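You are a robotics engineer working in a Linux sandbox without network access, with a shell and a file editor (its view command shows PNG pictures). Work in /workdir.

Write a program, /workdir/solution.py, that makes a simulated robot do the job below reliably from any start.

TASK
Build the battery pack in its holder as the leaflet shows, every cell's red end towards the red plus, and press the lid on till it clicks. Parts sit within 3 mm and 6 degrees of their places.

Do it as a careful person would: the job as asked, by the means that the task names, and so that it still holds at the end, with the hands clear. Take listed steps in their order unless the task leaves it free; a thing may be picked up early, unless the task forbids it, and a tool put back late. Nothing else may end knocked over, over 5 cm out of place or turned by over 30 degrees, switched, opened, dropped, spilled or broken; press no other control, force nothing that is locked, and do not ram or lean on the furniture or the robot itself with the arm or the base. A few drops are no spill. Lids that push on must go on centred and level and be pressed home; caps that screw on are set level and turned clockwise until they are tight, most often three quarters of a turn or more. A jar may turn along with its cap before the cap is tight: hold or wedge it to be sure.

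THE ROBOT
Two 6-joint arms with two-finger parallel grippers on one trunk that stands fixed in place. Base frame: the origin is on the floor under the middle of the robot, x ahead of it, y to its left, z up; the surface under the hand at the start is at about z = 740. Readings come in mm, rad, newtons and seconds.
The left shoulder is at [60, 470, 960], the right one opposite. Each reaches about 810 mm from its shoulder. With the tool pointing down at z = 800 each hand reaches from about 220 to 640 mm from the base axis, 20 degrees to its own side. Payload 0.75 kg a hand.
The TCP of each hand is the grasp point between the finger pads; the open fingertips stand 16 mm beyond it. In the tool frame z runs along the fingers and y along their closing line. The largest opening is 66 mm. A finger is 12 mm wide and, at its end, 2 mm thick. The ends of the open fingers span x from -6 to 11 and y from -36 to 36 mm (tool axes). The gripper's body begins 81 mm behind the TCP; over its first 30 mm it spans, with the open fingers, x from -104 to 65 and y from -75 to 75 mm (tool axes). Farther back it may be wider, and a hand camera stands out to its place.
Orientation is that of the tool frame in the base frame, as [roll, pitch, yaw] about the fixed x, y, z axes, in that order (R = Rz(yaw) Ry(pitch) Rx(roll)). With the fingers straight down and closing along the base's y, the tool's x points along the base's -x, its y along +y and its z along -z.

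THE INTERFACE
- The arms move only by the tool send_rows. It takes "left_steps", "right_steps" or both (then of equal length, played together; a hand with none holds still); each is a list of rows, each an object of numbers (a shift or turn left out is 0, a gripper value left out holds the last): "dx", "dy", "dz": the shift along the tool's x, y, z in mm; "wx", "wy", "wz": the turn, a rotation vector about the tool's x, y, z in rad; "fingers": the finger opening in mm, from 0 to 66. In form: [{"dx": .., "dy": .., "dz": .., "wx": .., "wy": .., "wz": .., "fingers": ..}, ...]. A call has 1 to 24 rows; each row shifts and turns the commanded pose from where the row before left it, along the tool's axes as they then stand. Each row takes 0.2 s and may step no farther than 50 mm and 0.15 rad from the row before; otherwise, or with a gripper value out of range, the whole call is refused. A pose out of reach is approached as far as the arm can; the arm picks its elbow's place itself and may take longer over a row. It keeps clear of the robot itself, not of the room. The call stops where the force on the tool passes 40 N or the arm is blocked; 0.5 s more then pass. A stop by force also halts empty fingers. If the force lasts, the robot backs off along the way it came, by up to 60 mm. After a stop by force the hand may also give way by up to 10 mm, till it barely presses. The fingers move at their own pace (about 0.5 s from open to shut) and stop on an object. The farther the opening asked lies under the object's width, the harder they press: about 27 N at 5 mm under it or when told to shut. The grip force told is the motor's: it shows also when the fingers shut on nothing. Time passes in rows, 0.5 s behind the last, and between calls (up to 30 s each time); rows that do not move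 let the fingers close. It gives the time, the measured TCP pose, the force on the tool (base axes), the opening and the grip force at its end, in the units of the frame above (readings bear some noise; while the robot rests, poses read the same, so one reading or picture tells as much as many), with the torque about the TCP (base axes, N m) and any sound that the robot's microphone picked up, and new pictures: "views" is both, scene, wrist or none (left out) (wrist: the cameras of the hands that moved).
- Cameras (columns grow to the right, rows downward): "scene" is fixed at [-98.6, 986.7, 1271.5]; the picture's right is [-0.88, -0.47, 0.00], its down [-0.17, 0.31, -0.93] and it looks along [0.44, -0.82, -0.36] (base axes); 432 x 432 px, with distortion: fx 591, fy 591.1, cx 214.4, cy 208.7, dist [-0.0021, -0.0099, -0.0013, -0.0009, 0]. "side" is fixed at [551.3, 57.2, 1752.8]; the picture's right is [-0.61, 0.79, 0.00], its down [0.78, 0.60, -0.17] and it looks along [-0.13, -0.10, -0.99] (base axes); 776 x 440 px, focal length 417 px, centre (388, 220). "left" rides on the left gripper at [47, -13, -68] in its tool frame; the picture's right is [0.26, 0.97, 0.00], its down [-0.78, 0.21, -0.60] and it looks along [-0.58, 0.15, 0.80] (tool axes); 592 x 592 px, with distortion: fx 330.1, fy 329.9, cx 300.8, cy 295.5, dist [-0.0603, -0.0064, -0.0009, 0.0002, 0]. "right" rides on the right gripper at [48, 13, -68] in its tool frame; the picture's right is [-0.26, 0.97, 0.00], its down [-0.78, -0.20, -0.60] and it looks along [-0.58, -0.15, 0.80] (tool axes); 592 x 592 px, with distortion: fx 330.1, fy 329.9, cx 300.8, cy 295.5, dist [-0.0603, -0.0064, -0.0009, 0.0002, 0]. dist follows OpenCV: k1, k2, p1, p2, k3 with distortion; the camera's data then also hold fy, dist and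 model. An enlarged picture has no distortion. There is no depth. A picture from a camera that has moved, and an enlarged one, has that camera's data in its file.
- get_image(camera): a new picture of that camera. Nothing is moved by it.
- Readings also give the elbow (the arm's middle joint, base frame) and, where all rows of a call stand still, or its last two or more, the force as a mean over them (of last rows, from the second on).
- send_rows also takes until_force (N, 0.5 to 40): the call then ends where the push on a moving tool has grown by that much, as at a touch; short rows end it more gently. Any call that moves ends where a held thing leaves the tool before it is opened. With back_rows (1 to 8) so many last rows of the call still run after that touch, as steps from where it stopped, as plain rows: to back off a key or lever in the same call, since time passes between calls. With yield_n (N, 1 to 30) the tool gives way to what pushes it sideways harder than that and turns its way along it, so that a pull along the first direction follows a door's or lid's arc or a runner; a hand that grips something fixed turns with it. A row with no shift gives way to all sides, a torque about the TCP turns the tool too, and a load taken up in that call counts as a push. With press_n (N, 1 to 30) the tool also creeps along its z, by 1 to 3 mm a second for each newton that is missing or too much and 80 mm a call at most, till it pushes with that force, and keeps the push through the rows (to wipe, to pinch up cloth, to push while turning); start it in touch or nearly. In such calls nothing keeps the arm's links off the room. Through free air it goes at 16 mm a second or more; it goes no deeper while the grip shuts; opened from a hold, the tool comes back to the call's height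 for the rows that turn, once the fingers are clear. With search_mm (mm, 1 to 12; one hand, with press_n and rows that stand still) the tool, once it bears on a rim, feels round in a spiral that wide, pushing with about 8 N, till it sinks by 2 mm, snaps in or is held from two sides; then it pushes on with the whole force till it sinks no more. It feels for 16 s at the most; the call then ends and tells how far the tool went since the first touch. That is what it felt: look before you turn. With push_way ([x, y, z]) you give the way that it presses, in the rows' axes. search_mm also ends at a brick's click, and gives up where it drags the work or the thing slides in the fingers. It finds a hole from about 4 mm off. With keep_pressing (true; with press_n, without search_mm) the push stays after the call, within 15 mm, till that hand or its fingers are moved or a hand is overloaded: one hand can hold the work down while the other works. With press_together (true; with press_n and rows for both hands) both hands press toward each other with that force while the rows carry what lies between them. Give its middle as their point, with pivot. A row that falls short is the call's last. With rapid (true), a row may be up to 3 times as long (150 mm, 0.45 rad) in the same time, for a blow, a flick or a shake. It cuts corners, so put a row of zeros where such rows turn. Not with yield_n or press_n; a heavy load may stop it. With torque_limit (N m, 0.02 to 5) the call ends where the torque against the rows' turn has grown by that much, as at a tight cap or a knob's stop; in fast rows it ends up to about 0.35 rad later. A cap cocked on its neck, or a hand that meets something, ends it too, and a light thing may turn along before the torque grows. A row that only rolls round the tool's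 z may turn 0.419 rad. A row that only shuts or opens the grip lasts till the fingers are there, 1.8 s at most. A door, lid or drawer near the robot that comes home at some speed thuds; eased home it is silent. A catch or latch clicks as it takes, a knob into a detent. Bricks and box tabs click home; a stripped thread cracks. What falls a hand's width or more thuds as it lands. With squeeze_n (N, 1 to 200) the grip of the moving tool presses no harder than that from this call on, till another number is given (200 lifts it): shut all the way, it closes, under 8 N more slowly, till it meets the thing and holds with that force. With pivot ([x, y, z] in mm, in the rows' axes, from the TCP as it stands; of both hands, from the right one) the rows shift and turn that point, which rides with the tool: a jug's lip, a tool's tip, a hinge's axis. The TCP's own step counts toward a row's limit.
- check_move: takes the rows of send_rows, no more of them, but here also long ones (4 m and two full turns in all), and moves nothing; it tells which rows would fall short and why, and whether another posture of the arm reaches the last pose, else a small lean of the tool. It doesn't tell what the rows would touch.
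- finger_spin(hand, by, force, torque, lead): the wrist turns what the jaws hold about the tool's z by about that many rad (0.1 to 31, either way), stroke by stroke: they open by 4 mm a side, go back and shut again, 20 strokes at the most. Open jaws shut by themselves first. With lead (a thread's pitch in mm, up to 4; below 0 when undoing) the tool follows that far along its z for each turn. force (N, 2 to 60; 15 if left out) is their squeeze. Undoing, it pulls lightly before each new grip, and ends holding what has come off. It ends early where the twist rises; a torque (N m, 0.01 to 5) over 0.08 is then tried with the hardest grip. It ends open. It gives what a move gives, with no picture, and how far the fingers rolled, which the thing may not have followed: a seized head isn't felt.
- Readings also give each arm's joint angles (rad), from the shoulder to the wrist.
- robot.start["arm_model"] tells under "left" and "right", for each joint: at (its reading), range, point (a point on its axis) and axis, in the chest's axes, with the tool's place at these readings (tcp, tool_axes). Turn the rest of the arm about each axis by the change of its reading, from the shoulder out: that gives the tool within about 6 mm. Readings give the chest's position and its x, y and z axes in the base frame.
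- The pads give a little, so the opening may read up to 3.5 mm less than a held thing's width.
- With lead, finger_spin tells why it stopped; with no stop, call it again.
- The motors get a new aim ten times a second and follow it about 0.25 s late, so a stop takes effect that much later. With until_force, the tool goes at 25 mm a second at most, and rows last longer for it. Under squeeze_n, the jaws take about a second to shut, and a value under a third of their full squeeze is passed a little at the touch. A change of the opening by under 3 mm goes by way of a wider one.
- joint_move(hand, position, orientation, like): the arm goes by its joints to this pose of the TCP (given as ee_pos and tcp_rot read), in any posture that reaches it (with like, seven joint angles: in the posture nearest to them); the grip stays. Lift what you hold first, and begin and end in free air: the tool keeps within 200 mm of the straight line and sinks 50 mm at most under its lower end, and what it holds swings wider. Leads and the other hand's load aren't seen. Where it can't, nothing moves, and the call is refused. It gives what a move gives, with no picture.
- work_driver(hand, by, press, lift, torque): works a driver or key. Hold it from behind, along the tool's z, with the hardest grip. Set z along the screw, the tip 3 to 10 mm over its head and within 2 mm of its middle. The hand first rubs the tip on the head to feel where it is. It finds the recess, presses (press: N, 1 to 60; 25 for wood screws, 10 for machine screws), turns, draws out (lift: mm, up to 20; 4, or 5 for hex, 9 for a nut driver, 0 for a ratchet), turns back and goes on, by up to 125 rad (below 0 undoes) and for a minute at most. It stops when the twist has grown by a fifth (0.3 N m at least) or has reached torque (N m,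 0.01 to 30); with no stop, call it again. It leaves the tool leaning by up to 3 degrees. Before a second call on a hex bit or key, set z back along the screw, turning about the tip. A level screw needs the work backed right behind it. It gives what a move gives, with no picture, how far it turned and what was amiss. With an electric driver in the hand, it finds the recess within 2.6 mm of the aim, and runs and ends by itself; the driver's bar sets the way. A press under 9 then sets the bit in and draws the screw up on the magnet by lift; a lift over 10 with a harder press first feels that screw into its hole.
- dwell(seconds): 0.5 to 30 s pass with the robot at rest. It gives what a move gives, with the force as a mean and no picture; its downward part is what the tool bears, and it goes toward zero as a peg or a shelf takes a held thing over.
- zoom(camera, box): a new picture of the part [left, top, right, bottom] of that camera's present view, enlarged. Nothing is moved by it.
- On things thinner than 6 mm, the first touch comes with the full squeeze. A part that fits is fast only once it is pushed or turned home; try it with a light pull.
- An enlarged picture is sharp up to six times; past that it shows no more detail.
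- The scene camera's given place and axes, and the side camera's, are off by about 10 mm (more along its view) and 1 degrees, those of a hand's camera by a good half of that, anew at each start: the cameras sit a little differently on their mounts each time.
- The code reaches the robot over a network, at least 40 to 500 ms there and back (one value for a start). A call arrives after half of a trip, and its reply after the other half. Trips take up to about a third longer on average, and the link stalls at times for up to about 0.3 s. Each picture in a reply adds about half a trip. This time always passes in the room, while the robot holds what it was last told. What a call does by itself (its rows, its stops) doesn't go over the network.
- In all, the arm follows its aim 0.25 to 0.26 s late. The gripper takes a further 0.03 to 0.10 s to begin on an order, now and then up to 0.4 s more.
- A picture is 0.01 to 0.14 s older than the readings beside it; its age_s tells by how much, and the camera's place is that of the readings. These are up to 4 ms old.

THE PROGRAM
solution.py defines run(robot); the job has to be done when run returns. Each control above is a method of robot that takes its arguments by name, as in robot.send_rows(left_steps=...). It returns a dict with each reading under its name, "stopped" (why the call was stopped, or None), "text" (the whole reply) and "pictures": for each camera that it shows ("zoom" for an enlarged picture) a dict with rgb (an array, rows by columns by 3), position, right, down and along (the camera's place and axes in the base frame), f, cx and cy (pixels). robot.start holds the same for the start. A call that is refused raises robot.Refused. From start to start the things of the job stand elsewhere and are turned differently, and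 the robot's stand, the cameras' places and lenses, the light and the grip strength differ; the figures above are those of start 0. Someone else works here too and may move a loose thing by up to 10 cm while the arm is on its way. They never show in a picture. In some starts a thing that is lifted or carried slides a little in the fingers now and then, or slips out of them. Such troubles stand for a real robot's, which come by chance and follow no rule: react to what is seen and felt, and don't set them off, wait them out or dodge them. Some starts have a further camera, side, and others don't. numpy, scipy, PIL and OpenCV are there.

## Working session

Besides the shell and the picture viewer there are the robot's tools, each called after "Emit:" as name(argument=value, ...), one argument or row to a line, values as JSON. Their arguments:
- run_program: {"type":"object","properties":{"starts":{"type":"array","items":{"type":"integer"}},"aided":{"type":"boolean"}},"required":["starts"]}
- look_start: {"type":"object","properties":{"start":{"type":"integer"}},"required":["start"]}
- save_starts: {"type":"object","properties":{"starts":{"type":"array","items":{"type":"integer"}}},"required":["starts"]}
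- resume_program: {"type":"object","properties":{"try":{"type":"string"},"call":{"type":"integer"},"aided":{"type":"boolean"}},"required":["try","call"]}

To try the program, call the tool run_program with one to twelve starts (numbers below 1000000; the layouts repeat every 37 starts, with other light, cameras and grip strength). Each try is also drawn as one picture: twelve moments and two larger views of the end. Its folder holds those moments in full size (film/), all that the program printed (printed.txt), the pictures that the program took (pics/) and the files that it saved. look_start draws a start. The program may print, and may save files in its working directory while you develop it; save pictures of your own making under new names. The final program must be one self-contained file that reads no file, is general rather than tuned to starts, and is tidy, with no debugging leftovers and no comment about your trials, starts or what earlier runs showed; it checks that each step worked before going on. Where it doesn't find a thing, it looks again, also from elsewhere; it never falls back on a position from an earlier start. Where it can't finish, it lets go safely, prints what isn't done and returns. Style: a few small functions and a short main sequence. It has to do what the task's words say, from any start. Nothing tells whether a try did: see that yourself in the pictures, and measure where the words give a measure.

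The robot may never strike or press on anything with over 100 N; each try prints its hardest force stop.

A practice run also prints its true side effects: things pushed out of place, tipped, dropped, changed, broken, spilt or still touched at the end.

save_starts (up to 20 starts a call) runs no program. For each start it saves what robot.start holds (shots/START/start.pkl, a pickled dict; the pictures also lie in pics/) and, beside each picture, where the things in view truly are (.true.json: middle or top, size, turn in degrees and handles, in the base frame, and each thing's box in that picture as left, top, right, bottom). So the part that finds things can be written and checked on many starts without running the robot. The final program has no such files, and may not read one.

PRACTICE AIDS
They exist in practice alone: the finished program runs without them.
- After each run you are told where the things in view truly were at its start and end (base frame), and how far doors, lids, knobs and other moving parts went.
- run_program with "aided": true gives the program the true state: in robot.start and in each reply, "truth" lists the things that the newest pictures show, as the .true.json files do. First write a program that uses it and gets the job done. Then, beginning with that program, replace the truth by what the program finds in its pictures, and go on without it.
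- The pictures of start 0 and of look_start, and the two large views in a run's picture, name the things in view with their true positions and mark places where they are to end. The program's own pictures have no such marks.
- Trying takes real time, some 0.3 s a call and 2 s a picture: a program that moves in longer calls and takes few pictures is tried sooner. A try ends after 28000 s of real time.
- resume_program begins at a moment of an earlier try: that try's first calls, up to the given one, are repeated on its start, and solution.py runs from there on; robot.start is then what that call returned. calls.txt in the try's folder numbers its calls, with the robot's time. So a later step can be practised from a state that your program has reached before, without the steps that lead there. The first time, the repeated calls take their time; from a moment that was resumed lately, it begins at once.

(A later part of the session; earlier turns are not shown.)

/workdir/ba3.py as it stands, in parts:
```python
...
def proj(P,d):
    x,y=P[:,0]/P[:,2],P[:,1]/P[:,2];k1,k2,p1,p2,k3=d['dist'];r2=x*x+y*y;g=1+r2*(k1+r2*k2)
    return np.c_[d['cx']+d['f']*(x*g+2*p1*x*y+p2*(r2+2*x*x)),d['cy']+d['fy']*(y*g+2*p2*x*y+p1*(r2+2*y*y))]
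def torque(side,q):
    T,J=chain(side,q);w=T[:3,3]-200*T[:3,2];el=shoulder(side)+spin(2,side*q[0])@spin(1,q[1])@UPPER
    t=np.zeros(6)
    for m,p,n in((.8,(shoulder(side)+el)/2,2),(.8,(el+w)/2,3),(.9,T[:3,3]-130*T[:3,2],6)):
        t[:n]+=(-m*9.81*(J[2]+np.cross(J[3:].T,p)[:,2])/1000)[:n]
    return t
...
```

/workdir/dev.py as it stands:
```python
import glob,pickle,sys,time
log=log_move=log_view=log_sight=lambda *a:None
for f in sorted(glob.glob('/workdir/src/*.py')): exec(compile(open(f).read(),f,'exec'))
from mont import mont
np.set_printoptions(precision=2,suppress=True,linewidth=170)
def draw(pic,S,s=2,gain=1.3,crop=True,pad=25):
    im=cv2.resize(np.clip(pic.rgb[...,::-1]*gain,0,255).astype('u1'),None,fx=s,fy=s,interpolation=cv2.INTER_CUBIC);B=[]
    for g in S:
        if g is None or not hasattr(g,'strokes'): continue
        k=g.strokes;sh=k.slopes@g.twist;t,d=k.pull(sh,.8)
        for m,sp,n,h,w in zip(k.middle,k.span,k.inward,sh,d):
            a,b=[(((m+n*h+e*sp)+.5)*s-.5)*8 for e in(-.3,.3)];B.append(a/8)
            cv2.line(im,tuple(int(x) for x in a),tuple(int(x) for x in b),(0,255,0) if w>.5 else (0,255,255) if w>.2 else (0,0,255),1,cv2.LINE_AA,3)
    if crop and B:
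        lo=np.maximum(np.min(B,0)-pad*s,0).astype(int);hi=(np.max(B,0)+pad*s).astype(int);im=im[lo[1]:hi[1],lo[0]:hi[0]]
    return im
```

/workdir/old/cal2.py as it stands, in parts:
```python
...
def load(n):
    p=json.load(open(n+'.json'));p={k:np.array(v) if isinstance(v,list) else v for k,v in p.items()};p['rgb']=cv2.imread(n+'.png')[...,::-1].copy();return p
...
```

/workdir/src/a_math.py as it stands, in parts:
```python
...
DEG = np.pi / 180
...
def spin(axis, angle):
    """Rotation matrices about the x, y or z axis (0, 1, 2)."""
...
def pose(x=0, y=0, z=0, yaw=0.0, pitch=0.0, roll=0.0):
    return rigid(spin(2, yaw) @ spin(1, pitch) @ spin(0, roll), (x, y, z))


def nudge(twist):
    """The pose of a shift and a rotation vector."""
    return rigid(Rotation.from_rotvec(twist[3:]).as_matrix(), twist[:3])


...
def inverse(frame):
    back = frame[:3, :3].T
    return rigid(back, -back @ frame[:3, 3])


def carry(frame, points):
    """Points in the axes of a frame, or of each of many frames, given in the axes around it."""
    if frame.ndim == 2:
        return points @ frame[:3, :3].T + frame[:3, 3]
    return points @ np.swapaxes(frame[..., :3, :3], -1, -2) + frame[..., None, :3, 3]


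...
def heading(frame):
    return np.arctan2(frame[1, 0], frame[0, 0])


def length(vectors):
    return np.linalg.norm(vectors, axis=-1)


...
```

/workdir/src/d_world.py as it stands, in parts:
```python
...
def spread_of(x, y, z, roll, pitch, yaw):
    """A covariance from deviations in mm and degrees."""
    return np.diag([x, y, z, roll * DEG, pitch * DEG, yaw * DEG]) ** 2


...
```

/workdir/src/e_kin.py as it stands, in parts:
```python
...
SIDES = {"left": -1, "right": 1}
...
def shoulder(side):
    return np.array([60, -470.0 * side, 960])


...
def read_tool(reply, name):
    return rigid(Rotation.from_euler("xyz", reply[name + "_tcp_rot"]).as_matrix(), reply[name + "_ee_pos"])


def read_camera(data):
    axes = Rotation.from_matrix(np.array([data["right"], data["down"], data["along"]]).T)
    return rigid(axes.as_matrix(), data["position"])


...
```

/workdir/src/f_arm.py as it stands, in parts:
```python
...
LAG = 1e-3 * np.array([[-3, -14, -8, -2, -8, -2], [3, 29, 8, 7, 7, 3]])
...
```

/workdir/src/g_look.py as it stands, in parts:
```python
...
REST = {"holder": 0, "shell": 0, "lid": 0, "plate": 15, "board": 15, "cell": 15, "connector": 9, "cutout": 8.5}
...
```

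```bash
cd /workdir; cat > ba4.py <<'E'
from ba import *
import re
from ba3x import proj,torque
D=pickle.load(open('ba.pkl','rb'));LAY=pickle.load(open('lay.pkl','rb'))
NAME=dict(shell='shell',plate='plate',board='board',connector='connector',cutout='cutout',cell='cell')
for run,O in D.items():
    k=int(run.split("start")[1]);log=open(f'runs/{run}/log.txt').read();st=pickle.load(open(f'shots/{k}/start.pkl','rb'));keep=[]
    for o in O:
        lag=[(int(n),l) for n,l in re.findall(r'\[(\d+)\]  move '+o['arm']+r' .*lag \[([^\]]*)\]',log) if int(n)<=o['n']][-1][1]
        o['way']=np.sign(np.array(lag.split(),float)-1e3*LAG.mean(0));o['tq']=torque(SIDES[o['arm']],o['read'])
        o['mount']=inverse(read_tool(st,o['arm']))@read_camera(st['pictures'][o['arm']])
        def r(t): return ((proj(carry(o['incam']@nudge(t),o['P']),o['d'])-o['px'])*o['nrm']).sum(1)*o['w']
        J=np.array([(r(1e-5*e)-r(0*e))/1e-5 for e in np.eye(6)]).T/.3
        F=J.T@J;F=np.linalg.inv(np.eye(6)+F@spread_of(.1,.1,.1,.04,.04,.04))@F;o['L']=np.linalg.cholesky((F+F.T)/2+1e-6*np.eye(6)).T
        o['id']=o['kind'];o['true']=None
        if o['kind'] in NAME:
            T=[t for t in LAY[k]['things'] if o['kind'] in t['name']];d=[length(np.array(t['centre'][:2])-o['world'][:2,3]) for t in T]
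            if min(d)>16: continue
            o['id']=o['kind']+str(np.argmin(d));o['true']=np.array(T[np.argmin(d)]['centre'])
            if o['kind']=='shell': o['true']=o['true']-spin(2,heading(o['world']))@[0,3.4,0]
        if len(o['P'])>(40 if o['kind'] in('holder','shell','lid') else 8): keep.append(o)
    D[run]=keep
EXTRA=dict(sag=(6,.01),back=(6,.003),gain=(6,.01),links=(4,2.),base=(5,np.array([3,3,3,.005,.005])),bend=(2,.005))
def model(o,p):
    s=SIDES[o['arm']];q=o['read']+p['off']+p.get('sag',0)*o['tq']+p.get('back',0)*o['way']+p.get('gain',0)*(o['read']-[.7,.3,1,0,1.4,0])
    l=p.get('links',np.zeros(4));b=p.get('base',np.zeros(5));e=p.get('bend',np.zeros(2))
    T=pose(*(shoulder(s)+b[:3]),0,b[3],b[4])@pose(yaw=s*q[0],pitch=q[1])@pose(59.5+l[0],0,300+l[1],0,q[2],e[0])@pose(0,0,300+l[2],s*q[3],q[4],e[1])@pose(0,0,199.7+l[3],s*q[5])
    return T,o['mount']@nudge(p['mount'])
KINDS=list(REST)
def fit(run,extra,show=False):
    O=D[run];spec=[('off',6,.04),('mount',6,np.array([5,5,7,.007,.007,.007]))]+[(k,*EXTRA[k]) for k in extra if k in EXTRA]
    n=sum(s[1] for s in spec);W0={o['id']:o for o in O if o['kind']!='hand'};m=len(W0)
    def unpack(x):
        P={}
        for a,arm in enumerate(SIDES):
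            i=a*n;P[arm]={}
            for k,mm,sd in spec:P[arm][k]=x[i:i+mm]*sd;i+=mm
        y=x[2*n:];Z=dict(zip(KINDS,y[3*m:3*m+8]*2*('z' in extra)));S=dict(zip(('holder','shell','lid'),1+.01*y[3*m+8:]*('s' in extra)));W={}
        for j,(k,o) in enumerate(W0.items()):
            c=o['world'][:2,3]+30*y[3*j:3*j+2] if o['true'] is None or 'free' in extra else o['true'][:2]+.35*y[3*j:3*j+2]
            W[k]=pose(*c,740+REST[o['kind']]+Z[o['kind']],heading(o['world'])+.1*y[3*j+2])
        return P,W,S,Z
    def errs(x):
        P,W,sc,Z=unpack(x);C={}
        for o in O:
            if o['n'] not in C: T,M=model(o,P[o['arm']]);C[o['n']]=(inverse(M),inverse(T@M))
            pred=C[o['n']][0].copy() if o['kind']=='hand' else C[o['n']][1]@W[o['id']]
            pred[:3,3]/=sc.get(o['kind'],1);s=inverse(o['incam'])@pred
            yield o,np.r_[s[:3,3],(s[2,1]-s[1,2])/2,(s[0,2]-s[2,0])/2,(s[1,0]-s[0,1])/2]
    res=lambda x:np.concatenate([o['L']@e for o,e in errs(x)]+[x])
    r=least_squares(res,np.zeros(2*n+3*m+11),max_nfev=8);r=least_squares(res,r.x,loss='soft_l1',f_scale=2,max_nfev=8);P,W,sc,Z=unpack(r.x)
    E=np.array([e for o,e in errs(r.x) if o['kind'] in('holder','shell')])/[1,1,1,DEG,DEG,DEG]
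    print(run,extra,'chi2 %.0f'%(2*r.cost),'rms',np.sqrt((E**2).mean(0)),W['holder'][:2,3],'%.2f'%(heading(W['holder'])/DEG),np.round(list(sc.values()),4).tolist(),np.array(list(Z.values())),flush=True)
    if show:
        for a in P:print('   ',a,{k:(v*(1 if k in('links','base') else 1e3)).round(1) for k,v in P[a].items() if k!='mount'})
if __name__=='__main__':
  print(KINDS)
  for run in D:
    for ex in eval(sys.argv[1]): fit(run,ex,len(sys.argv)>2)
E
sed -n '1,3p' ba3.py | grep -v "^D=" > ba3x.py; sed -n '/^def proj/,/^for run/p' ba3.py | head -n -1 >> ba3x.py
python ba.py 013_start6 013_start18 013_start33 013_start11; time python ba4.py "[['z'],['z','s'],['z','s','sag'],['z','s','back']]"
```

```text
['holder', 'shell', 'lid', 'plate', 'board', 'cell', 'connector', 'cutout']
013_start6 ['z'] chi2 2602 rms [0.59 0.39 0.55 0.36 0.12 0.12] [505.46  42.33] -89.64 [1.0, 1.0, 1.0] [-0.76 -0.41  2.38  0.72 -4.92  0.53  0.88  0.  ]
013_start6 ['z', 's'] chi2 2414 rms [0.6  0.35 0.45 0.34 0.13 0.12] [504.93  41.97] -89.66 [0.9971, 0.9909, 0.9952] [-0.61  0.88  2.55  0.33 -5.41  0.35  0.52  0.  ]
013_start6 ['z', 's', 'sag'] chi2 2181 rms [0.57 0.34 0.49 0.36 0.14 0.11] [504.6   41.13] -89.71 [0.997, 0.9911, 0.9943] [ 0.47  1.76  3.89  1.16 -5.31  1.67  1.45  0.  ]
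013_start6 ['z', 's', 'back'] chi2 2326 rms [0.61 0.35 0.44 0.33 0.14 0.12] [505.04  41.65] -89.71 [0.9969, 0.9904, 0.9944] [-1.15  0.42  2.19 -0.53 -6.14 -0.13 -0.04 -0.  ]
013_start18 ['z'] chi2 2609 rms [0.78 0.51 0.68 0.45 0.2  0.08] [508.71  89.51] -90.03 [1.0, 1.0, 1.0] [ 0.76  0.75  4.57 -0.    2.53  1.55  1.63  0.  ]
013_start18 ['z', 's'] chi2 2572 rms [0.75 0.46 0.62 0.44 0.2  0.08] [508.41  89.16] -90.05 [0.998, 0.9968, 1.0003] [ 0.86  1.08  4.02  0.    2.16  1.34  1.31 -0.  ]
013_start18 ['z', 's', 'sag'] chi2 2387 rms [0.76 0.45 0.59 0.46 0.18 0.09] [507.29  89.12] -90.04 [0.9975, 0.9981, 0.9992] [ 2.65  2.41  5.63 -0.    3.58  3.02  2.49 -0.  ]
013_start18 ['z', 's', 'back'] chi2 2379 rms [0.71 0.44 0.62 0.43 0.2  0.08] [507.96  89.09] -90.06 [0.9978, 0.9973, 0.9975] [1.42 1.41 4.74 0.   2.5  1.78 1.59 0.  ]
013_start33 ['z'] chi2 2097 rms [0.31 0.43 0.6  0.46 0.2  0.11] [555.53 -60.38] -90.13 [1.0, 1.0, 1.0] [1.53 1.6  2.05 1.49 1.54 2.42 2.05 2.53]
013_start33 ['z', 's'] chi2 2067 rms [0.35 0.43 0.55 0.44 0.2  0.12] [555.28 -60.34] -90.11 [0.9985, 0.997, 0.9993] [1.58 1.83 1.91 1.39 1.39 2.25 1.92 2.39]
013_start33 ['z', 's', 'sag'] chi2 1983 rms [0.31 0.42 0.55 0.43 0.2  0.11] [555.37 -60.3 ] -90.13 [0.999, 0.9976, 0.9991] [0.87 1.17 1.45 0.84 0.87 1.66 1.41 1.94]
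013_start33 ['z', 's', 'back'] chi2 1989 rms [0.37 0.46 0.57 0.44 0.2  0.11] [555.33 -60.3 ] -90.13 [0.9988, 0.9968, 0.9986] [1.37 1.78 1.97 1.3  1.36 2.12 1.8  2.51]
013_start11 ['z'] chi2 3126 rms [0.43 0.67 0.4  0.43 0.19 0.11] [454.28 -63.24] -90.94 [1.0, 1.0, 1.0] [-1.62 -0.43 -0.88  0.43  2.1  -1.44  1.73 -1.47]
013_start11 ['z', 's'] chi2 3039 rms [0.39 0.57 0.42 0.44 0.19 0.1 ] [454.42 -63.43] -90.94 [0.9982, 0.9946, 0.9902] [-1.6   0.26  0.33  0.22  1.56 -1.75  1.21 -1.53]
013_start11 ['z', 's', 'sag'] chi2 2983 rms [0.4  0.52 0.38 0.42 0.19 0.11] [454.06 -63.36] -90.91 [0.9973, 0.9965, 0.9938] [-0.73  0.41  0.12  0.79  1.58 -1.22  1.73 -0.06]
013_start11 ['z', 's', 'back'] chi2 2571 rms [0.5  0.65 0.51 0.42 0.24 0.14] [454.9 -61.3] -90.74 [0.9962, 0.9913, 0.9956] [-1.05  0.68 -0.63  0.47  1.83 -1.68  1.47 -0.87]
real	3m4.761s
user	3m23.505s
sys	0m0.178s
```

```bash
cd /workdir && for r in 18 11; do grep "fingers\|see holder\|shell\|shifted\|offset\|lid" runs/013_start$r/log.txt | awk '$2!="NOT" || ($4+0)>0.4' | sed 's/way [-0-9.]* //' | cut -c1-150; done | head -130
```

```text
[7] fingers [np.float64(0.8787390745725937), np.float64(0.8974499105598129)] [-4.41  7.19 -9.71 -0.33 -0.3  -0.24]
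[7]   see holder 0.69/172 (512.8 95.6 737.5 | 1.5 2.3 -93.0) 
[10]   see holder 0.73/176 (491.4 83.4 737.7 | -1.5 0.7 -92.2) [-4.83 -6.86 -2.27 -1.51  0.72  0.41]
[12]   see holder 0.71/191 (503.5 85.8 739.2 | -0.2 -0.1 -89.3) [-1.68  0.08 -0.77 -0.24 -0.12  0.13]
[16]   see holder 0.68/181 (505.5 83.4 740.2 | -0.3 -0.3 -89.9) [-0.46  0.55  0.26 -0.34 -0.27 -0.31]
[19]   see holder 0.68/177 (512.0 94.4 739.2 | -0.1 0.2 -88.9) [-1.19 -0.81 -0.74 -0.14  0.21  0.05]
[23]   see holder 0.62/162 (514.8 91.2 741.4 | 0.2 -0.4 -89.0) [ 1.43  1.54  1.47  0.17 -0.4  -0.16]
[26]   see holder 0.68/175 (520.5 102.8 740.2 | 0.1 0.1 -87.9) [-0.65  0.07  0.25  0.09  0.06 -0.01]
[34] fingers [np.float64(0.8547530836307369), np.float64(0.8914021522188821)] [-4.49 -2.05 -2.6   0.13 -0.23 -0.05]
[34]   see holder 0.68/197 (500.8 89.3 736.4 | -1.2 0.1 -89.5) [ 11.82 -19.33  -3.46  -1.22   0.14  -1.6 ]
[38]   see holder 0.69/179 (511.2 87.8 739.3 | -0.0 -0.4 -89.4) [ 2.26  1.   -0.63 -0.02 -0.38 -0.02]
[41]   see holder 0.68/227 (512.1 90.6 743.8 | 0.6 0.7 -89.6) [-0.93  2.26  3.94  0.58  0.72 -0.21]
[45]   see holder 0.62/179 (510.6 86.4 740.7 | 0.1 -0.1 -90.0) [ 1.12  3.02  0.81  0.07 -0.12 -0.11]
[47]   see holder 0.64/190 (508.5 88.6 739.3 | -0.0 -0.1 -89.8) [ 0.2  -0.02 -0.61 -0.07 -0.08  0.02]
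[50]   see holder 0.69/211 (508.1 88.7 740.4 | 0.1 -0.0 -89.9) [ 0.17 -0.43  0.53  0.07 -0.02 -0.13]
[53]   see holder 0.69/210 (509.1 89.0 740.0 | 0.1 0.1 -89.8) [-0.27  0.78  0.05  0.03  0.11  0.03]
[55]   see shell 0.53/279 (362.9 108.3 738.1 | -0.2 0.4 -82.4) 
[55]   NOT lid 0.46/81 (369.6 103.1 739.3 | 0.2 0.0 -82.5) 
[60]   NOT lid 0.66/24 (115.2 463.1 740.0 | 0.0 0.0 -89.6) 
[70]   see lid 0.84/74 (714.9 421.0 740.7 | -1.2 -0.2 -101.1) 
[81]   see holder 0.72/79 (507.9 89.1 740.0 | -0.0 0.0 -89.8) [-0.22 -0.85  0.06 -0.07  0.04  0.04]
[81]   see shell 0.48/89 (361.7 106.7 740.0 | -0.4 0.2 -82.5) [ 0.93 -1.5   0.85 -0.27 -0.13  0.01]
[83]   see holder 0.66/87 (508.0 89.7 739.8 | -0.0 0.0 -89.9) [-0.43 -0.56 -0.03 -0.05  0.01  0.03]
[83]   NOT shell 0.41/29 (361.9 107.9 740.1 | -0.4 0.1 -82.6) [-0.26  0.03  0.65  0.05 -0.01  0.  ]
[87]   see holder 0.54/7 (508.1 89.4 739.7 | -0.0 0.0 -90.0) [ 0.05 -0.52  0.03 -0.04  0.    0.04]
[91]   see holder 0.57/76 (508.4 89.5 739.4 | -0.0 -0.0 -89.9) [ 0.07 -0.21 -0.16 -0.03 -0.06  0.06]
[91]   see shell 0.62/299 (363.4 107.3 739.6 | -0.6 -0.1 -82.7) [ 0.73  1.32  0.28 -0.09 -0.15 -0.11]
[94]   see holder 0.63/120 (508.8 88.5 739.4 | 0.1 -0.0 -90.2) [ 1.01  0.22 -0.2   0.04 -0.02 -0.23]
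[94]   see shell 0.58/305 (363.0 106.7 740.4 | -0.5 -0.0 -82.7) [ 0.73  0.02  0.5   0.   -0.01  0.02]
[94] shifted 0.57 0.62
[94]   see lid 0.62/26 (715.3 421.3 743.3 | -0.6 0.4 -101.4) [ 0.16  0.35  2.91  0.58  0.59 -0.06]
[97]   see holder 0.54/48 (508.0 88.8 739.5 | -0.0 -0.1 -90.1) [ 0.51 -0.35 -0.16 -0.04 -0.07 -0.04]
[97]   see shell 0.60/341 (363.1 106.6 739.5 | -0.6 -0.2 -82.8) [ 0.4   0.43 -0.62 -0.13 -0.15 -0.1 ]
[99]   see holder 0.62/127 (508.1 88.6 740.5 | 0.1 0.0 -90.1) [ 0.72 -0.28  0.96  0.12  0.01 -0.09]
[99]   see shell 0.54/358 (362.7 106.9 740.5 | -0.6 0.1 -82.6) [ 0.05 -0.06  0.53 -0.01  0.14  0.07]
[102]   see holder 0.64/113 (509.3 90.3 739.9 | 0.1 0.2 -90.0) [-1.11  0.95  0.27  0.12  0.22  0.04]
[102]   see shell 0.57/323 (363.3 106.9 739.9 | -0.6 0.0 -82.7) [-0.03  0.22 -0.28  0.01  0.05  0.04]
[102]   see lid 0.68/38 (714.5 421.2 743.5 | -0.5 0.3 -101.3) [-0.24 -1.55  0.84  0.26  0.09  0.08]
[105]   see shell 0.56/347 (363.0 106.7 739.5 | -0.6 0.1 -82.6) [ 0.06 -0.22 -0.66 -0.02  0.1   0.08]
[109]   see holder 0.52/31 (508.4 88.9 739.7 | 0.0 0.0 -90.1) [ 0.07 -0.34 -0.07 -0.02  0.01 -0.03]
[109]   see shell 0.50/298 (363.3 107.3 739.8 | -0.4 0.2 -82.6) [-0.42  0.3  -0.32  0.18  0.22  0.14]
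[112]   see holder 0.54/20 (509.6 89.0 740.2 | 0.1 0.0 -90.0) [-0.05  0.82  0.46  0.1   0.01  0.02]
[112]   see shell 0.48/368 (363.2 105.8 740.0 | -0.4 -0.1 -82.7) [ 0.82 -0.41 -0.16  0.12 -0.11  0.01]
[115]   see holder 0.68/149 (509.2 89.6 739.6 | 0.1 0.2 -90.1) [-0.76  0.18 -0.14  0.06  0.16 -0.02]
[115]   see shell 0.51/258 (363.2 106.5 740.3 | -0.5 0.0 -82.7) [ 0.14 -0.14  0.2  -0.1   0.    0.05]
[115]   see lid 0.75/52 (715.2 421.2 744.1 | -0.4 0.3 -101.4) [-0.41  0.09  0.8   0.09  0.05  0.02]
[118]   see holder 0.56/92 (508.5 88.7 739.2 | -0.1 0.0 -90.1) [ 0.13 -0.51 -0.53 -0.09  0.02 -0.04]
[118]   see shell 0.50/325 (363.5 106.3 740.1 | -0.5 0.1 -82.7) [ 0.33  0.1  -0.05 -0.    0.06  0.02]
[122]   see holder 0.67/69 (508.4 89.6 739.5 | 0.0 0.1 -90.0) [-0.73 -0.54 -0.19 -0.03  0.09  0.04]
[122]   NOT shell 0.44/328 (363.3 106.2 740.7 | -0.5 0.0 -82.7) [ 0.33 -0.14  0.58 -0.03 -0.01 -0.02]
[126]   see holder 0.59/57 (508.8 87.4 741.7 | -0.1 -0.2 -90.1) [ 1.46 -0.17  1.96 -0.12 -0.22  0.02]
[126]   see lid 0.86/98 (716.9 422.6 743.1 | -0.8 0.4 -101.3) [-1.98  0.8  -0.3  -0.4   0.19  0.06]
[130]   see lid 0.79/98 (715.3 421.9 742.8 | -1.2 0.2 -101.4) [ 0.4  -1.5   0.02 -0.49 -0.21  0.01]
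[132] shifted 0.62 0.86
[132]   see lid 0.86/103 (714.3 426.3 746.8 | -1.2 0.2 -101.2) [-3.9  -2.84  3.93 -0.24 -0.04  0.13]
[135] shifted 0.58 0.81
[135]   see lid 0.81/129 (715.9 421.9 743.4 | -1.1 -0.1 -101.3) [ 3.52  2.37 -3.08  0.1  -0.28 -0.05]
[135] left offset [ -7.  -3.  -2.  21. -18.  43.] sd [0.8 1.1 1.4 0.7 0.6 1.3] mount [-4.56  7.4  -9.66 -0.15 -0.24 -0.23] sd [0.09 0.07 0.07 0.03 0.0
[135] right offset [  9.  -4.   8. -36. -23.  28.] sd [0.6 1.4 2.1 0.8 0.9 1.6] mount [-4.34 -1.93 -2.58  0.18 -0.27 -0.03] sd [0.11 0.08 0.08 0.04 0.
[135] shell True False (363.5 106.5 740.1 | -0.4 0.1 -82.7) 
[135] lid True False (715.5 422.2 743.8 | -1.2 -0.0 -101.3) 
[7] fingers [np.float64(0.7762109422129388), np.float64(0.7745225475282423)] [ 7.89 -0.02  7.17 -0.41  0.55  0.28]
[11]   see holder 0.57/175 (446.8 -53.6 739.7 | -1.7 0.5 -91.2) 
[14]   see holder 0.55/193 (464.4 -51.2 735.5 | -0.9 0.9 -90.1) [-4.4   1.   -4.49 -0.89  0.88  0.67]
[16]   see holder 0.55/170 (464.3 -58.4 740.0 | -0.0 -0.2 -90.1) [-0.97  0.58 -0.02 -0.05 -0.23 -0.03]
[18]   see holder 0.55/200 (462.6 -59.3 740.9 | 0.5 -0.1 -90.3) [ 0.92  0.05  0.91  0.48 -0.07  0.33]
[23]   see holder 0.52/208 (464.0 -57.0 739.4 | -0.2 -0.0 -89.8) [ 0.03 -0.25 -0.58 -0.18 -0.02 -0.01]
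[27]   see holder 0.57/186 (462.6 -58.7 739.9 | -0.0 -0.0 -90.0) [ 0.19 -0.31 -0.1  -0.01 -0.01  0.01]
[29]   see holder 0.58/200 (462.5 -58.6 740.2 | -0.1 -0.1 -90.1) [ 0.36 -0.53  0.22 -0.06 -0.1  -0.09]
[36] fingers [np.float64(0.8800145925078384), np.float64(0.8999748503100184)] [-2.13 -1.73  2.29 -0.43  0.25  0.21]
[36]   see holder 0.62/182 (461.7 -56.6 738.9 | 2.2 -0.0 -88.7) [-0.04 -3.54 -1.01  2.23 -0.01  1.04]
[39]   see holder 0.64/205 (452.1 -62.8 740.1 | 0.0 0.1 -90.7) [-1.17 -3.63  0.2   0.    0.13  0.05]
[43]   see holder 0.61/165 (450.7 -69.5 739.2 | -0.2 -0.1 -91.2) [ 2.11 -0.61 -0.7  -0.23 -0.1   0.02]
[47]   see holder 0.57/178 (456.2 -64.1 740.8 | 0.2 0.1 -91.1) [-1.31  2.27  0.84  0.24  0.08 -0.15]
[51]   see holder 0.61/211 (452.2 -64.5 738.9 | -0.2 -0.0 -90.8) [-1.23 -1.49 -0.96 -0.21 -0.03  0.18]
[54]   see holder 0.64/212 (454.5 -63.5 740.0 | -0.0 0.2 -90.8) [-1.08 -0.57  0.18 -0.05  0.17  0.02]
[57]   see holder 0.61/195 (454.9 -65.2 739.5 | 0.0 -0.1 -90.8) [ 0.63 -0.17 -0.36  0.03 -0.05  0.05]
[59]   see shell 0.49/268 (297.6 -131.6 740.8 | -0.6 0.5 -88.7) 
[59]   NOT lid 0.46/83 (306.3 -136.0 739.9 | 0.2 -0.0 -88.5) 
[61]   see lid 0.68/34 (689.7 187.9 741.1 | -0.2 0.1 65.6) 
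[99]   see holder 0.66/35 (455.7 -65.2 739.0 | 0.1 -0.1 -91.0) [ 0.46  0.94 -0.57  0.09 -0.09 -0.08]
[99]   NOT shell 0.42/19 (296.8 -131.2 741.0 | -0.6 0.4 -88.8) [-0.88 -0.58  0.59  0.02 -0.08 -0.08]
[99]   see lid 0.55/17 (685.8 184.6 740.7 | 0.0 -0.3 66.0) [-2.52  1.34  0.08  0.21 -0.26  0.15]
[101]   see holder 0.60/53 (453.6 -64.7 739.2 | -0.1 -0.0 -90.8) [-0.21 -1.21 -0.34 -0.05 -0.02  0.09]
[101]   NOT shell 0.41/221 (297.9 -130.5 740.8 | -0.1 -0.1 -88.7) [-1.23 -0.06  0.38  0.46 -0.55 -0.07]
[105]   see holder 0.70/29 (452.9 -65.7 738.3 | -0.1 -0.2 -90.8) [ 1.2  -2.01 -1.2  -0.07 -0.18  0.16]
[105]   see shell 0.51/22 (297.2 -130.9 741.2 | -0.4 0.2 -88.7) [-0.54 -0.36  0.82  0.13 -0.24 -0.03]
[107]   see holder 0.59/144 (455.6 -64.8 739.2 | -0.0 0.0 -91.1) [ 0.17  0.94 -0.29 -0.05  0.02 -0.07]
[107]   see shell 0.53/354 (297.9 -130.3 740.7 | -0.6 0.1 -88.6) [-0.41  0.28 -0.08 -0.23 -0.17  0.04]
[107]   see lid 0.74/34 (686.8 186.1 740.9 | 0.3 -0.4 65.8) [ 0.76  0.11  0.17  0.24  0.05 -0.15]
[110]   see shell 0.52/441 (296.8 -129.0 740.5 | -0.6 0.1 -88.6) [-1.59 -0.93 -0.26 -0.04 -0.01  0.02]
[112]   see holder 0.49/3 (454.0 -64.7 739.3 | -0.1 0.0 -91.0) [-0.03 -0.37 -0.34 -0.05 -0.    0.01]
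[112]   see shell 0.50/458 (296.4 -129.7 741.6 | -0.7 0.1 -88.7) [-1.1  -0.66  0.73 -0.17  0.05  0.  ]
[115]   see holder 0.59/132 (455.0 -64.0 739.5 | -0.2 0.1 -91.0) [-0.86  0.92 -0.12 -0.17  0.07  0.06]
[115]   see shell 0.57/435 (297.5 -129.8 740.8 | -0.5 0.0 -88.6) [-0.71  0.69 -0.24  0.15 -0.04  0.11]
[115]   see lid 0.68/25 (686.5 185.4 741.2 | 0.2 -0.5 65.8) [-0.12  0.02  0.44 -0.07 -0.08  0.  ]
[119]   see holder 0.55/148 (454.6 -65.0 739.8 | 0.0 0.0 -91.1) [ 0.11  0.43  0.18  0.06  0.03 -0.05]
[119]   see shell 0.53/348 (297.1 -130.6 740.3 | -0.6 0.0 -88.7) [ 0.05  0.1  -0.71  0.03 -0.01 -0.04]
[119]   see lid 0.70/42 (686.5 185.6 741.4 | 0.2 -0.4 65.8) [ 0.11 -0.06  0.41 -0.06  0.06 -0.07]
[123]   NOT shell 0.44/447 (298.2 -130.4 741.6 | -0.6 -0.1 -88.9) [-0.06  1.37  0.8   0.07 -0.1  -0.29]
[126]   see holder 0.51/50 (454.8 -66.1 740.5 | 0.1 -0.1 -91.1) [ 0.78  0.54  0.91  0.13 -0.11 -0.09]
[126]   NOT shell 0.44/419 (296.6 -130.5 741.9 | -0.7 0.2 -88.8) [-0.36 -0.39  1.13 -0.08  0.26 -0.1 ]
[130]   see shell 0.49/400 (298.0 -131.0 741.1 | -0.7 -0.3 -89.0) [ 0.17  0.93  0.38 -0.05 -0.33 -0.27]
[133] shifted 0.93 0.99
[133]   see lid 0.99/3 (686.5 184.9 739.5 | 0.2 -0.3 65.8) [ 0.03  0.79 -1.44 -0.01  0.1   0.06]
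[136]   see holder 0.61/96 (454.6 -66.1 739.5 | 0.0 -0.0 -91.1) [ 0.33  0.15  0.05  0.02 -0.04 -0.02]
[138]   see holder 0.55/59 (455.4 -65.9 739.8 | 0.0 -0.0 -91.0) [ 0.09  0.94  0.33  0.05 -0.03  0.05]
[146]   see holder 0.46/46 (453.3 -66.1 740.8 | -0.2 -0.1 -91.1) [ 0.42 -1.27  1.36 -0.19 -0.12 -0.07]
[146]   see lid 0.85/97 (687.4 184.9 740.4 | 1.1 -0.1 65.7) [ 0.73 -0.31  0.38  0.98  0.26 -0.11]
[150] shifted 0.58 0.66
[150]   see lid 0.66/127 (682.6 184.7 741.9 | 0.5 0.2 65.8) [-1.94  4.39  1.51 -0.54  0.23  0.11]
[152] shifted 0.54 0.78
[152]   see lid 0.78/35 (687.3 186.5 739.6 | 0.9 0.2 66.1) [ 3.28 -3.35 -2.13  0.37  0.11  0.27]
[152] left offset [ 24.   3.   1. -26. -43.  18.] sd [0.6 1.2 1.7 0.7 0.6 1.4] mount [ 7.8  -0.08  7.27 -0.46  0.53  0.22] sd [0.09 0.07 0.06 0.04 0.0
[152] right offset [-25.  -5.   8.  20.  23.  25.] sd [0.9 1.1 1.6 0.7 0.8 1.5] mount [-2.12 -1.52  2.14 -0.19  0.25  0.21] sd [0.11 0.08 0.08 0.04 0.
[152] shell True False (297.5 -131.2 740.6 | -0.7 -0.1 -88.8) 
[152] lid True False (686.7 186.3 739.9 | 0.9 0.3 66.0) 
```

```bash
cd /workdir && ls && cat mk.sh && wc -l src/*.py && cat src/a_math.py src/b_shapes.py
```

```text
ba.pkl
ba.py
ba2.py
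ba3.py
ba3x.py
ba4.py
cal1.py
crop.py
dev.py
devlog.py
e1.py
ex.py
geo.pkl
geo.py
gfit.py
kin.py
lay.pkl
lay.py
m1.py
m2.py
mk.sh
mock.py
mont.py
old
orth.py
pics
runs
sec.py
shots
show.py
solution.py
src
start0
t.py
t10.py
t2.py
t3.py
t4.py
t5.py
t6.py
t7.py
t8.py
t9.py
tmp
top.py
tri.py
#!/bin/bash
# mk.sh [devmain.py] : dev build with that main; without argument the final build
cd /workdir
if [ -n "$1" ]; then cat src/*.py devlog.py $1 > solution.py; else cat src/*.py | grep -v '# dev$' > solution.py; fi
python -c "import ast;ast.parse(open('solution.py').read())"
   92 src/a_math.py
  152 src/b_shapes.py
  223 src/c_sight.py
   86 src/d_world.py
   67 src/e_kin.py
  127 src/f_arm.py
   53 src/f_world.py
  171 src/g_look.py
  971 total
"""Builds the battery pack: shell, plates, electronics, cells and lid.

The hand cameras match the known shapes of the parts against their pictures.
One Kalman filter holds where the parts are and how far the arms read wrong.
A planner chooses hand, grip and lean, and puts a part down on the way where
no single grip reaches both ends. Units are mm, rad and newtons.
"""
import functools
import itertools

import cv2
import numpy as np
from scipy.linalg import block_diag
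from scipy.ndimage import maximum_filter1d
from scipy.spatial import ConvexHull
from scipy.spatial.transform import Rotation

TABLE = 740.0
DEG = np.pi / 180


class Trouble(Exception):
    """A step that could not be done."""


# ---------------------------------------------------------------- poses

def spin(axis, angle):
    """Rotation matrices about the x, y or z axis (0, 1, 2)."""
    i, j = (axis + 1) % 3, (axis + 2) % 3
    turn = np.zeros(np.shape(angle) + (3, 3))
    turn[..., axis, axis] = 1
    turn[..., i, i] = turn[..., j, j] = np.cos(angle)
    turn[..., j, i] = np.sin(angle)
    turn[..., i, j] = -np.sin(angle)
    return turn


def rigid(turn, place):
    frame = np.zeros(np.shape(turn)[:-2] + (4, 4))
    frame[..., :3, :3], frame[..., :3, 3], frame[..., 3, 3] = turn, place, 1
    return frame


def pose(x=0, y=0, z=0, yaw=0.0, pitch=0.0, roll=0.0):
    return rigid(spin(2, yaw) @ spin(1, pitch) @ spin(0, roll), (x, y, z))


def nudge(twist):
    """The pose of a shift and a rotation vector."""
    return rigid(Rotation.from_rotvec(twist[3:]).as_matrix(), twist[:3])


def between(start, end):
    """The shift and rotation vector from one pose to another, in the first one's axes."""
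    step = inverse(start) @ end
    return np.r_[step[:3, 3], Rotation.from_matrix(step[:3, :3]).as_rotvec()]


def inverse(frame):
    back = frame[:3, :3].T
    return rigid(back, -back @ frame[:3, 3])


def carry(frame, points):
    """Points in the axes of a frame, or of each of many frames, given in the axes around it."""
    if frame.ndim == 2:
        return points @ frame[:3, :3].T + frame[:3, 3]
    return points @ np.swapaxes(frame[..., :3, :3], -1, -2) + frame[..., None, :3, 3]


def adjoint(frame):
    turn, out = frame[:3, :3], np.zeros((6, 6))
    out[:3, :3] = out[3:, 3:] = turn
    out[:3, 3:] = np.cross(frame[:3, 3], turn.T).T
    return out


def heading(frame):
    return np.arctan2(frame[1, 0], frame[0, 0])


def length(vectors):
    return np.linalg.norm(vectors, axis=-1)


def raised(frame, height):
    return pose(z=height) @ frame


DOWN = pose(pitch=np.pi)


# ---------------------------------------------------------------- shapes

def rectangle(x0, x1, y0, y1, z):
    return np.array([[x0, y0, z], [x1, y0, z], [x1, y1, z], [x0, y1, z]], float)


def block(x0, x1, y0, y1, z0, z1):
    return np.r_[rectangle(x0, x1, y0, y1, z0), rectangle(x0, x1, y0, y1, z1)]


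def ring(x, y, z, radius, sides=12):
    angle = np.arange(sides) * 2 * np.pi / sides
    return np.c_[x + radius * np.cos(angle), y + radius * np.sin(angle), np.full(sides, z)]


def barrel(*rings):
    """Corners of a round body along x, from its (x, radius) pairs."""
    return np.concatenate([ring(0, 0, x, radius, 24)[:, [2, 0, 1]] for x, radius in rings])


def cross(x, y, z, arm, half):
    quarter = np.array([[arm, -half, 0], [arm, half, 0], [half, half, 0]])
    return np.concatenate([quarter @ spin(2, k * np.pi / 2).T for k in range(4)]) + (x, y, z)


def sides(loop, keep=slice(None)):
    """The edges of a flat loop that runs anticlockwise as seen from outside."""
    normal = np.cross(loop, np.roll(loop, -1, 0)).sum(0)
    normals = np.broadcast_to(normal / length(normal), loop.shape)
    return np.stack([loop, np.roll(loop, -1, 0), normals], 1)[keep]


class Shape:
    """Convex solids, with the look that their outlines and edges have on the inside.

    A patch (length, width, height, look) is what stands out from above, and
    marks (points, look) tell one end from the other.
    """

    def __init__(self, solids, outlines=(), edges=(), patch=None, marks=None):
        self.solids, self.outlines, self.edges = solids, outlines, edges
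        self.patch, self.marks = patch, marks
        self.faces = [np.unique(ConvexHull(s).equations.round(5), axis=0) for s in solids]
        self.low, self.high = np.concatenate(solids).min(0), np.concatenate(solids).max(0)
        self.corners = block(*np.c_[self.low, self.high].ravel())


PITCH, LANE, RADIUS = 69.3, 22.28, 9.1
BASE, FLOOR, RIB, WALL = 8.0, 2.5, 11.6, 12.5
LID_TOP, BAR_TOP = 15.5, 24.5
TIP = np.array([3.3, 0, 16])
ALONG, ACROSS = [0, 2], [1, 3]


def holder_shape():
    rims = [(-108, 108, -53.5, -47.9), (-108, 25.5, 47.9, 53.5), (67, 108, 47.9, 53.5),
            (-116.2, -110.6, -48, 48), (110.6, 116.2, -48, 48)]
    edges = [(sides(rectangle(-132, 132, -62.6, 62.6, BASE), ALONG), "pale"),
             (sides(rectangle(-140.3, 140.3, -54, 54, BASE), ACROSS), "pale"),
             (sides(cross(128.25, 0, BASE + .6, 8.1, 2.1)), "red"),
             (sides(rectangle(-130.35, -126.15, -8.1, 8.1, BASE + .6)), "dark")]
    edges += [(sides(ring(x, y, BASE + 1.6, 3.55)), "blue") for x in (-129.3, 129.3) for y in (-50, 50)]
    edges += [(sides(rectangle(*rim, BASE + 6.1), ALONG if k < 3 else ACROSS), "light")
              for k, rim in enumerate(rims)]
    solids = [block(-140.3, 140.3, -62.6, 62.6, 0, BASE)] + [block(*rim, BASE, BASE + 6.1) for rim in rims]
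    return Shape(solids, [], edges, (280, 125, BASE, "beige"), (ring(128.25, 0, BASE, 1), "red"))


def shell_shape():
    ribs = [(x - 31.7, x + 31.7, y - .6, y + .6, RIB) for x in (-PITCH, 0, PITCH) for y in (-LANE, 0)]
    walls = [(-105, 105, *y, WALL) for y in ((-44.9, -43.7), (21.5, 23.15), (43.7, 44.9))]
    ends = [(x - .4, x + .4, -44, 44, WALL) for x in (-106.8, 106.8)]
    stops = [(x - .6, x + .6, 24, 43, 10.5) for x in (-97.5, 17.2, 29.1, 63.45, 76.3, 100.6)]
    clamps = [(x - 4.1, x + 4.1, *y, 10.5) for x in (-88.7, 8.2) for y in ((24, 31), (35.9, 43))]
    cheeks = [(78, 99, *y, 10.5) for y in ((24, 26.8), (39.9, 43))]
    pluses = [(24.15 + x, y, FLOOR + .1) for x in (-PITCH, 0, PITCH) for y in LANE * np.arange(-1.5, 1)]
    edges = [(sides(rectangle(*top), keep), "light")
             for tops, keep in ((ribs + walls, ALONG), (stops + clamps, ACROSS),
                                (clamps[::2] + cheeks[:1], [2]), (clamps[1::2] + cheeks[1:], [0]))
             for top in tops]
    edges += [(sides(cross(*plus, 4.1, 1.1)), "red") for plus in pluses]
    solids = [block(-107.4, 107.4, -45.5, 45.5, 0, FLOOR), block(26.5, 65, 45.5, 52.5, 0, 5)]
    for x0, x1, y0, y1, z in ribs + walls + ends + stops + clamps + cheeks:
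        solids.append(np.r_[rectangle(x0, x1, y0, y1, z),
                            block(x0 - .7, x1 + .7, y0 - .7, y1 + .7, FLOOR, z - 1.5)])
    outline = np.r_[block(-107.6, 107.6, -45.7, 45.7, 0, WALL - 2), rectangle(-107.1, 107.1, -44.9, 44.9, WALL)]
    return Shape(solids, [(outline, "dark")], edges, (215, 91, 8, "dark"), (np.array(pluses), "red"))


def plate_shape():
    edges = [(sides(rectangle(-28, 28, -1, 1, 9), ALONG), "light"),
             (sides(rectangle(28, 31, -1.5, 1.5, 9), [0, 1, 2]), "light"),
             (sides(rectangle(-31, -28, -1.5, 1.5, 9), [0, 2, 3]), "light")]
    return Shape([block(-31, 31, -1, 1, -9, 9)], [], edges, (62, 2, 9, "light"))


def brick_shape(long, wide, high, look):
    body = block(-long / 2, long / 2, -wide / 2, wide / 2, -high / 2, high / 2)
    return Shape([body], [], [(sides(body[4:]), look)], (long, wide, high / 2, look))


def connector_shape():
    body = block(-15, 15, -9, 9, -9, 9)
    return Shape([body], [(body, "blue")], [], (32, 20, 2, "blue"))


def cell_shape():
    green = barrel((-32.5, RADIUS - .7), (-31.7, RADIUS), (20.6, RADIUS))
    red = barrel((20.6, RADIUS), (31.7, RADIUS), (32.5, RADIUS - .7))
    cap = np.array([[x, y, 8] for x in (24, 26, 28) for y in (-4, 0, 4)])
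    return Shape([barrel((-32.4, RADIUS - .1), (32.4, RADIUS - .1))], [(green, "green"), (red, "red")],
                 [], (65, 18, 0, "vivid"), (cap, "red"))


def lid_shape():
    body, bar = block(-110.6, 110.6, -48.3, 48.3, 0, LID_TOP), block(-70, 70, -7, 7, LID_TOP, BAR_TOP)
    label = np.array([[x, y, LID_TOP] for x in range(-75, 75, 2) for y in range(-38, -17, 3)])
    return Shape([body, bar], [(body, "dark")], [(sides(bar[4:]), "light")],
                 (222, 98, 9, "dark"), (label, "light"))


def finger_section(side, opening, rise):
    """The corners of a finger so far above its tip."""
    return np.array([[x, side * (opening / 2 + y), TIP[2] - rise] for x in (-1.7 - .35 * rise, 8.5 + .2 * rise)
                     for y in (.096 * rise, 1.77 + .443 * rise)])


@functools.cache
def hand_shape(opening):
    wedges, roots = [], []
    for side in (1, -1):
        wedges.append(np.r_[finger_section(side, opening, 0), finger_section(side, opening, 55)])
        back = [[x, side * (opening / 2 + y), z] for x, z, out in ((-26, -80, 40), (28, -80, 40), (27, -45, 28))
                for y in (5.5, out)]
        roots.append(np.r_[wedges[-1][4:], back])
    return Shape(wedges + roots, [(wedge, "dark") for wedge in wedges])


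def hand_points(opening):
    """Points on the fingers, the cameras and the rail, which must stay clear of things."""
    rises = (0, 2, 4, 7, 10, 14, 19, 26, 35, 45, 55)
    fingers = [finger_section(side, opening, rise)[1::2] for side in (1, -1) for rise in rises]
    body = [(x, y, z) for x, z, half in ((-104, -94, 22), (-80, -88, 22), (65, -56, 30), (45, -56, 30),
                                         (70, -85, 30), (-25, -81, 75), (30, -81, 75), (-45, -200, 45), (45, -200, 45))
            for y in np.linspace(-half, half, 5)]
    return np.concatenate(fingers + [body])


SHAPES = {"holder": holder_shape(), "shell": shell_shape(), "plate": plate_shape(),
          "board": brick_shape(110, 3, 18, "green"), "connector": connector_shape(),
          "cutout": brick_shape(20, 10, 17, "white"), "cell": cell_shape(), "lid": lid_shape()}
```

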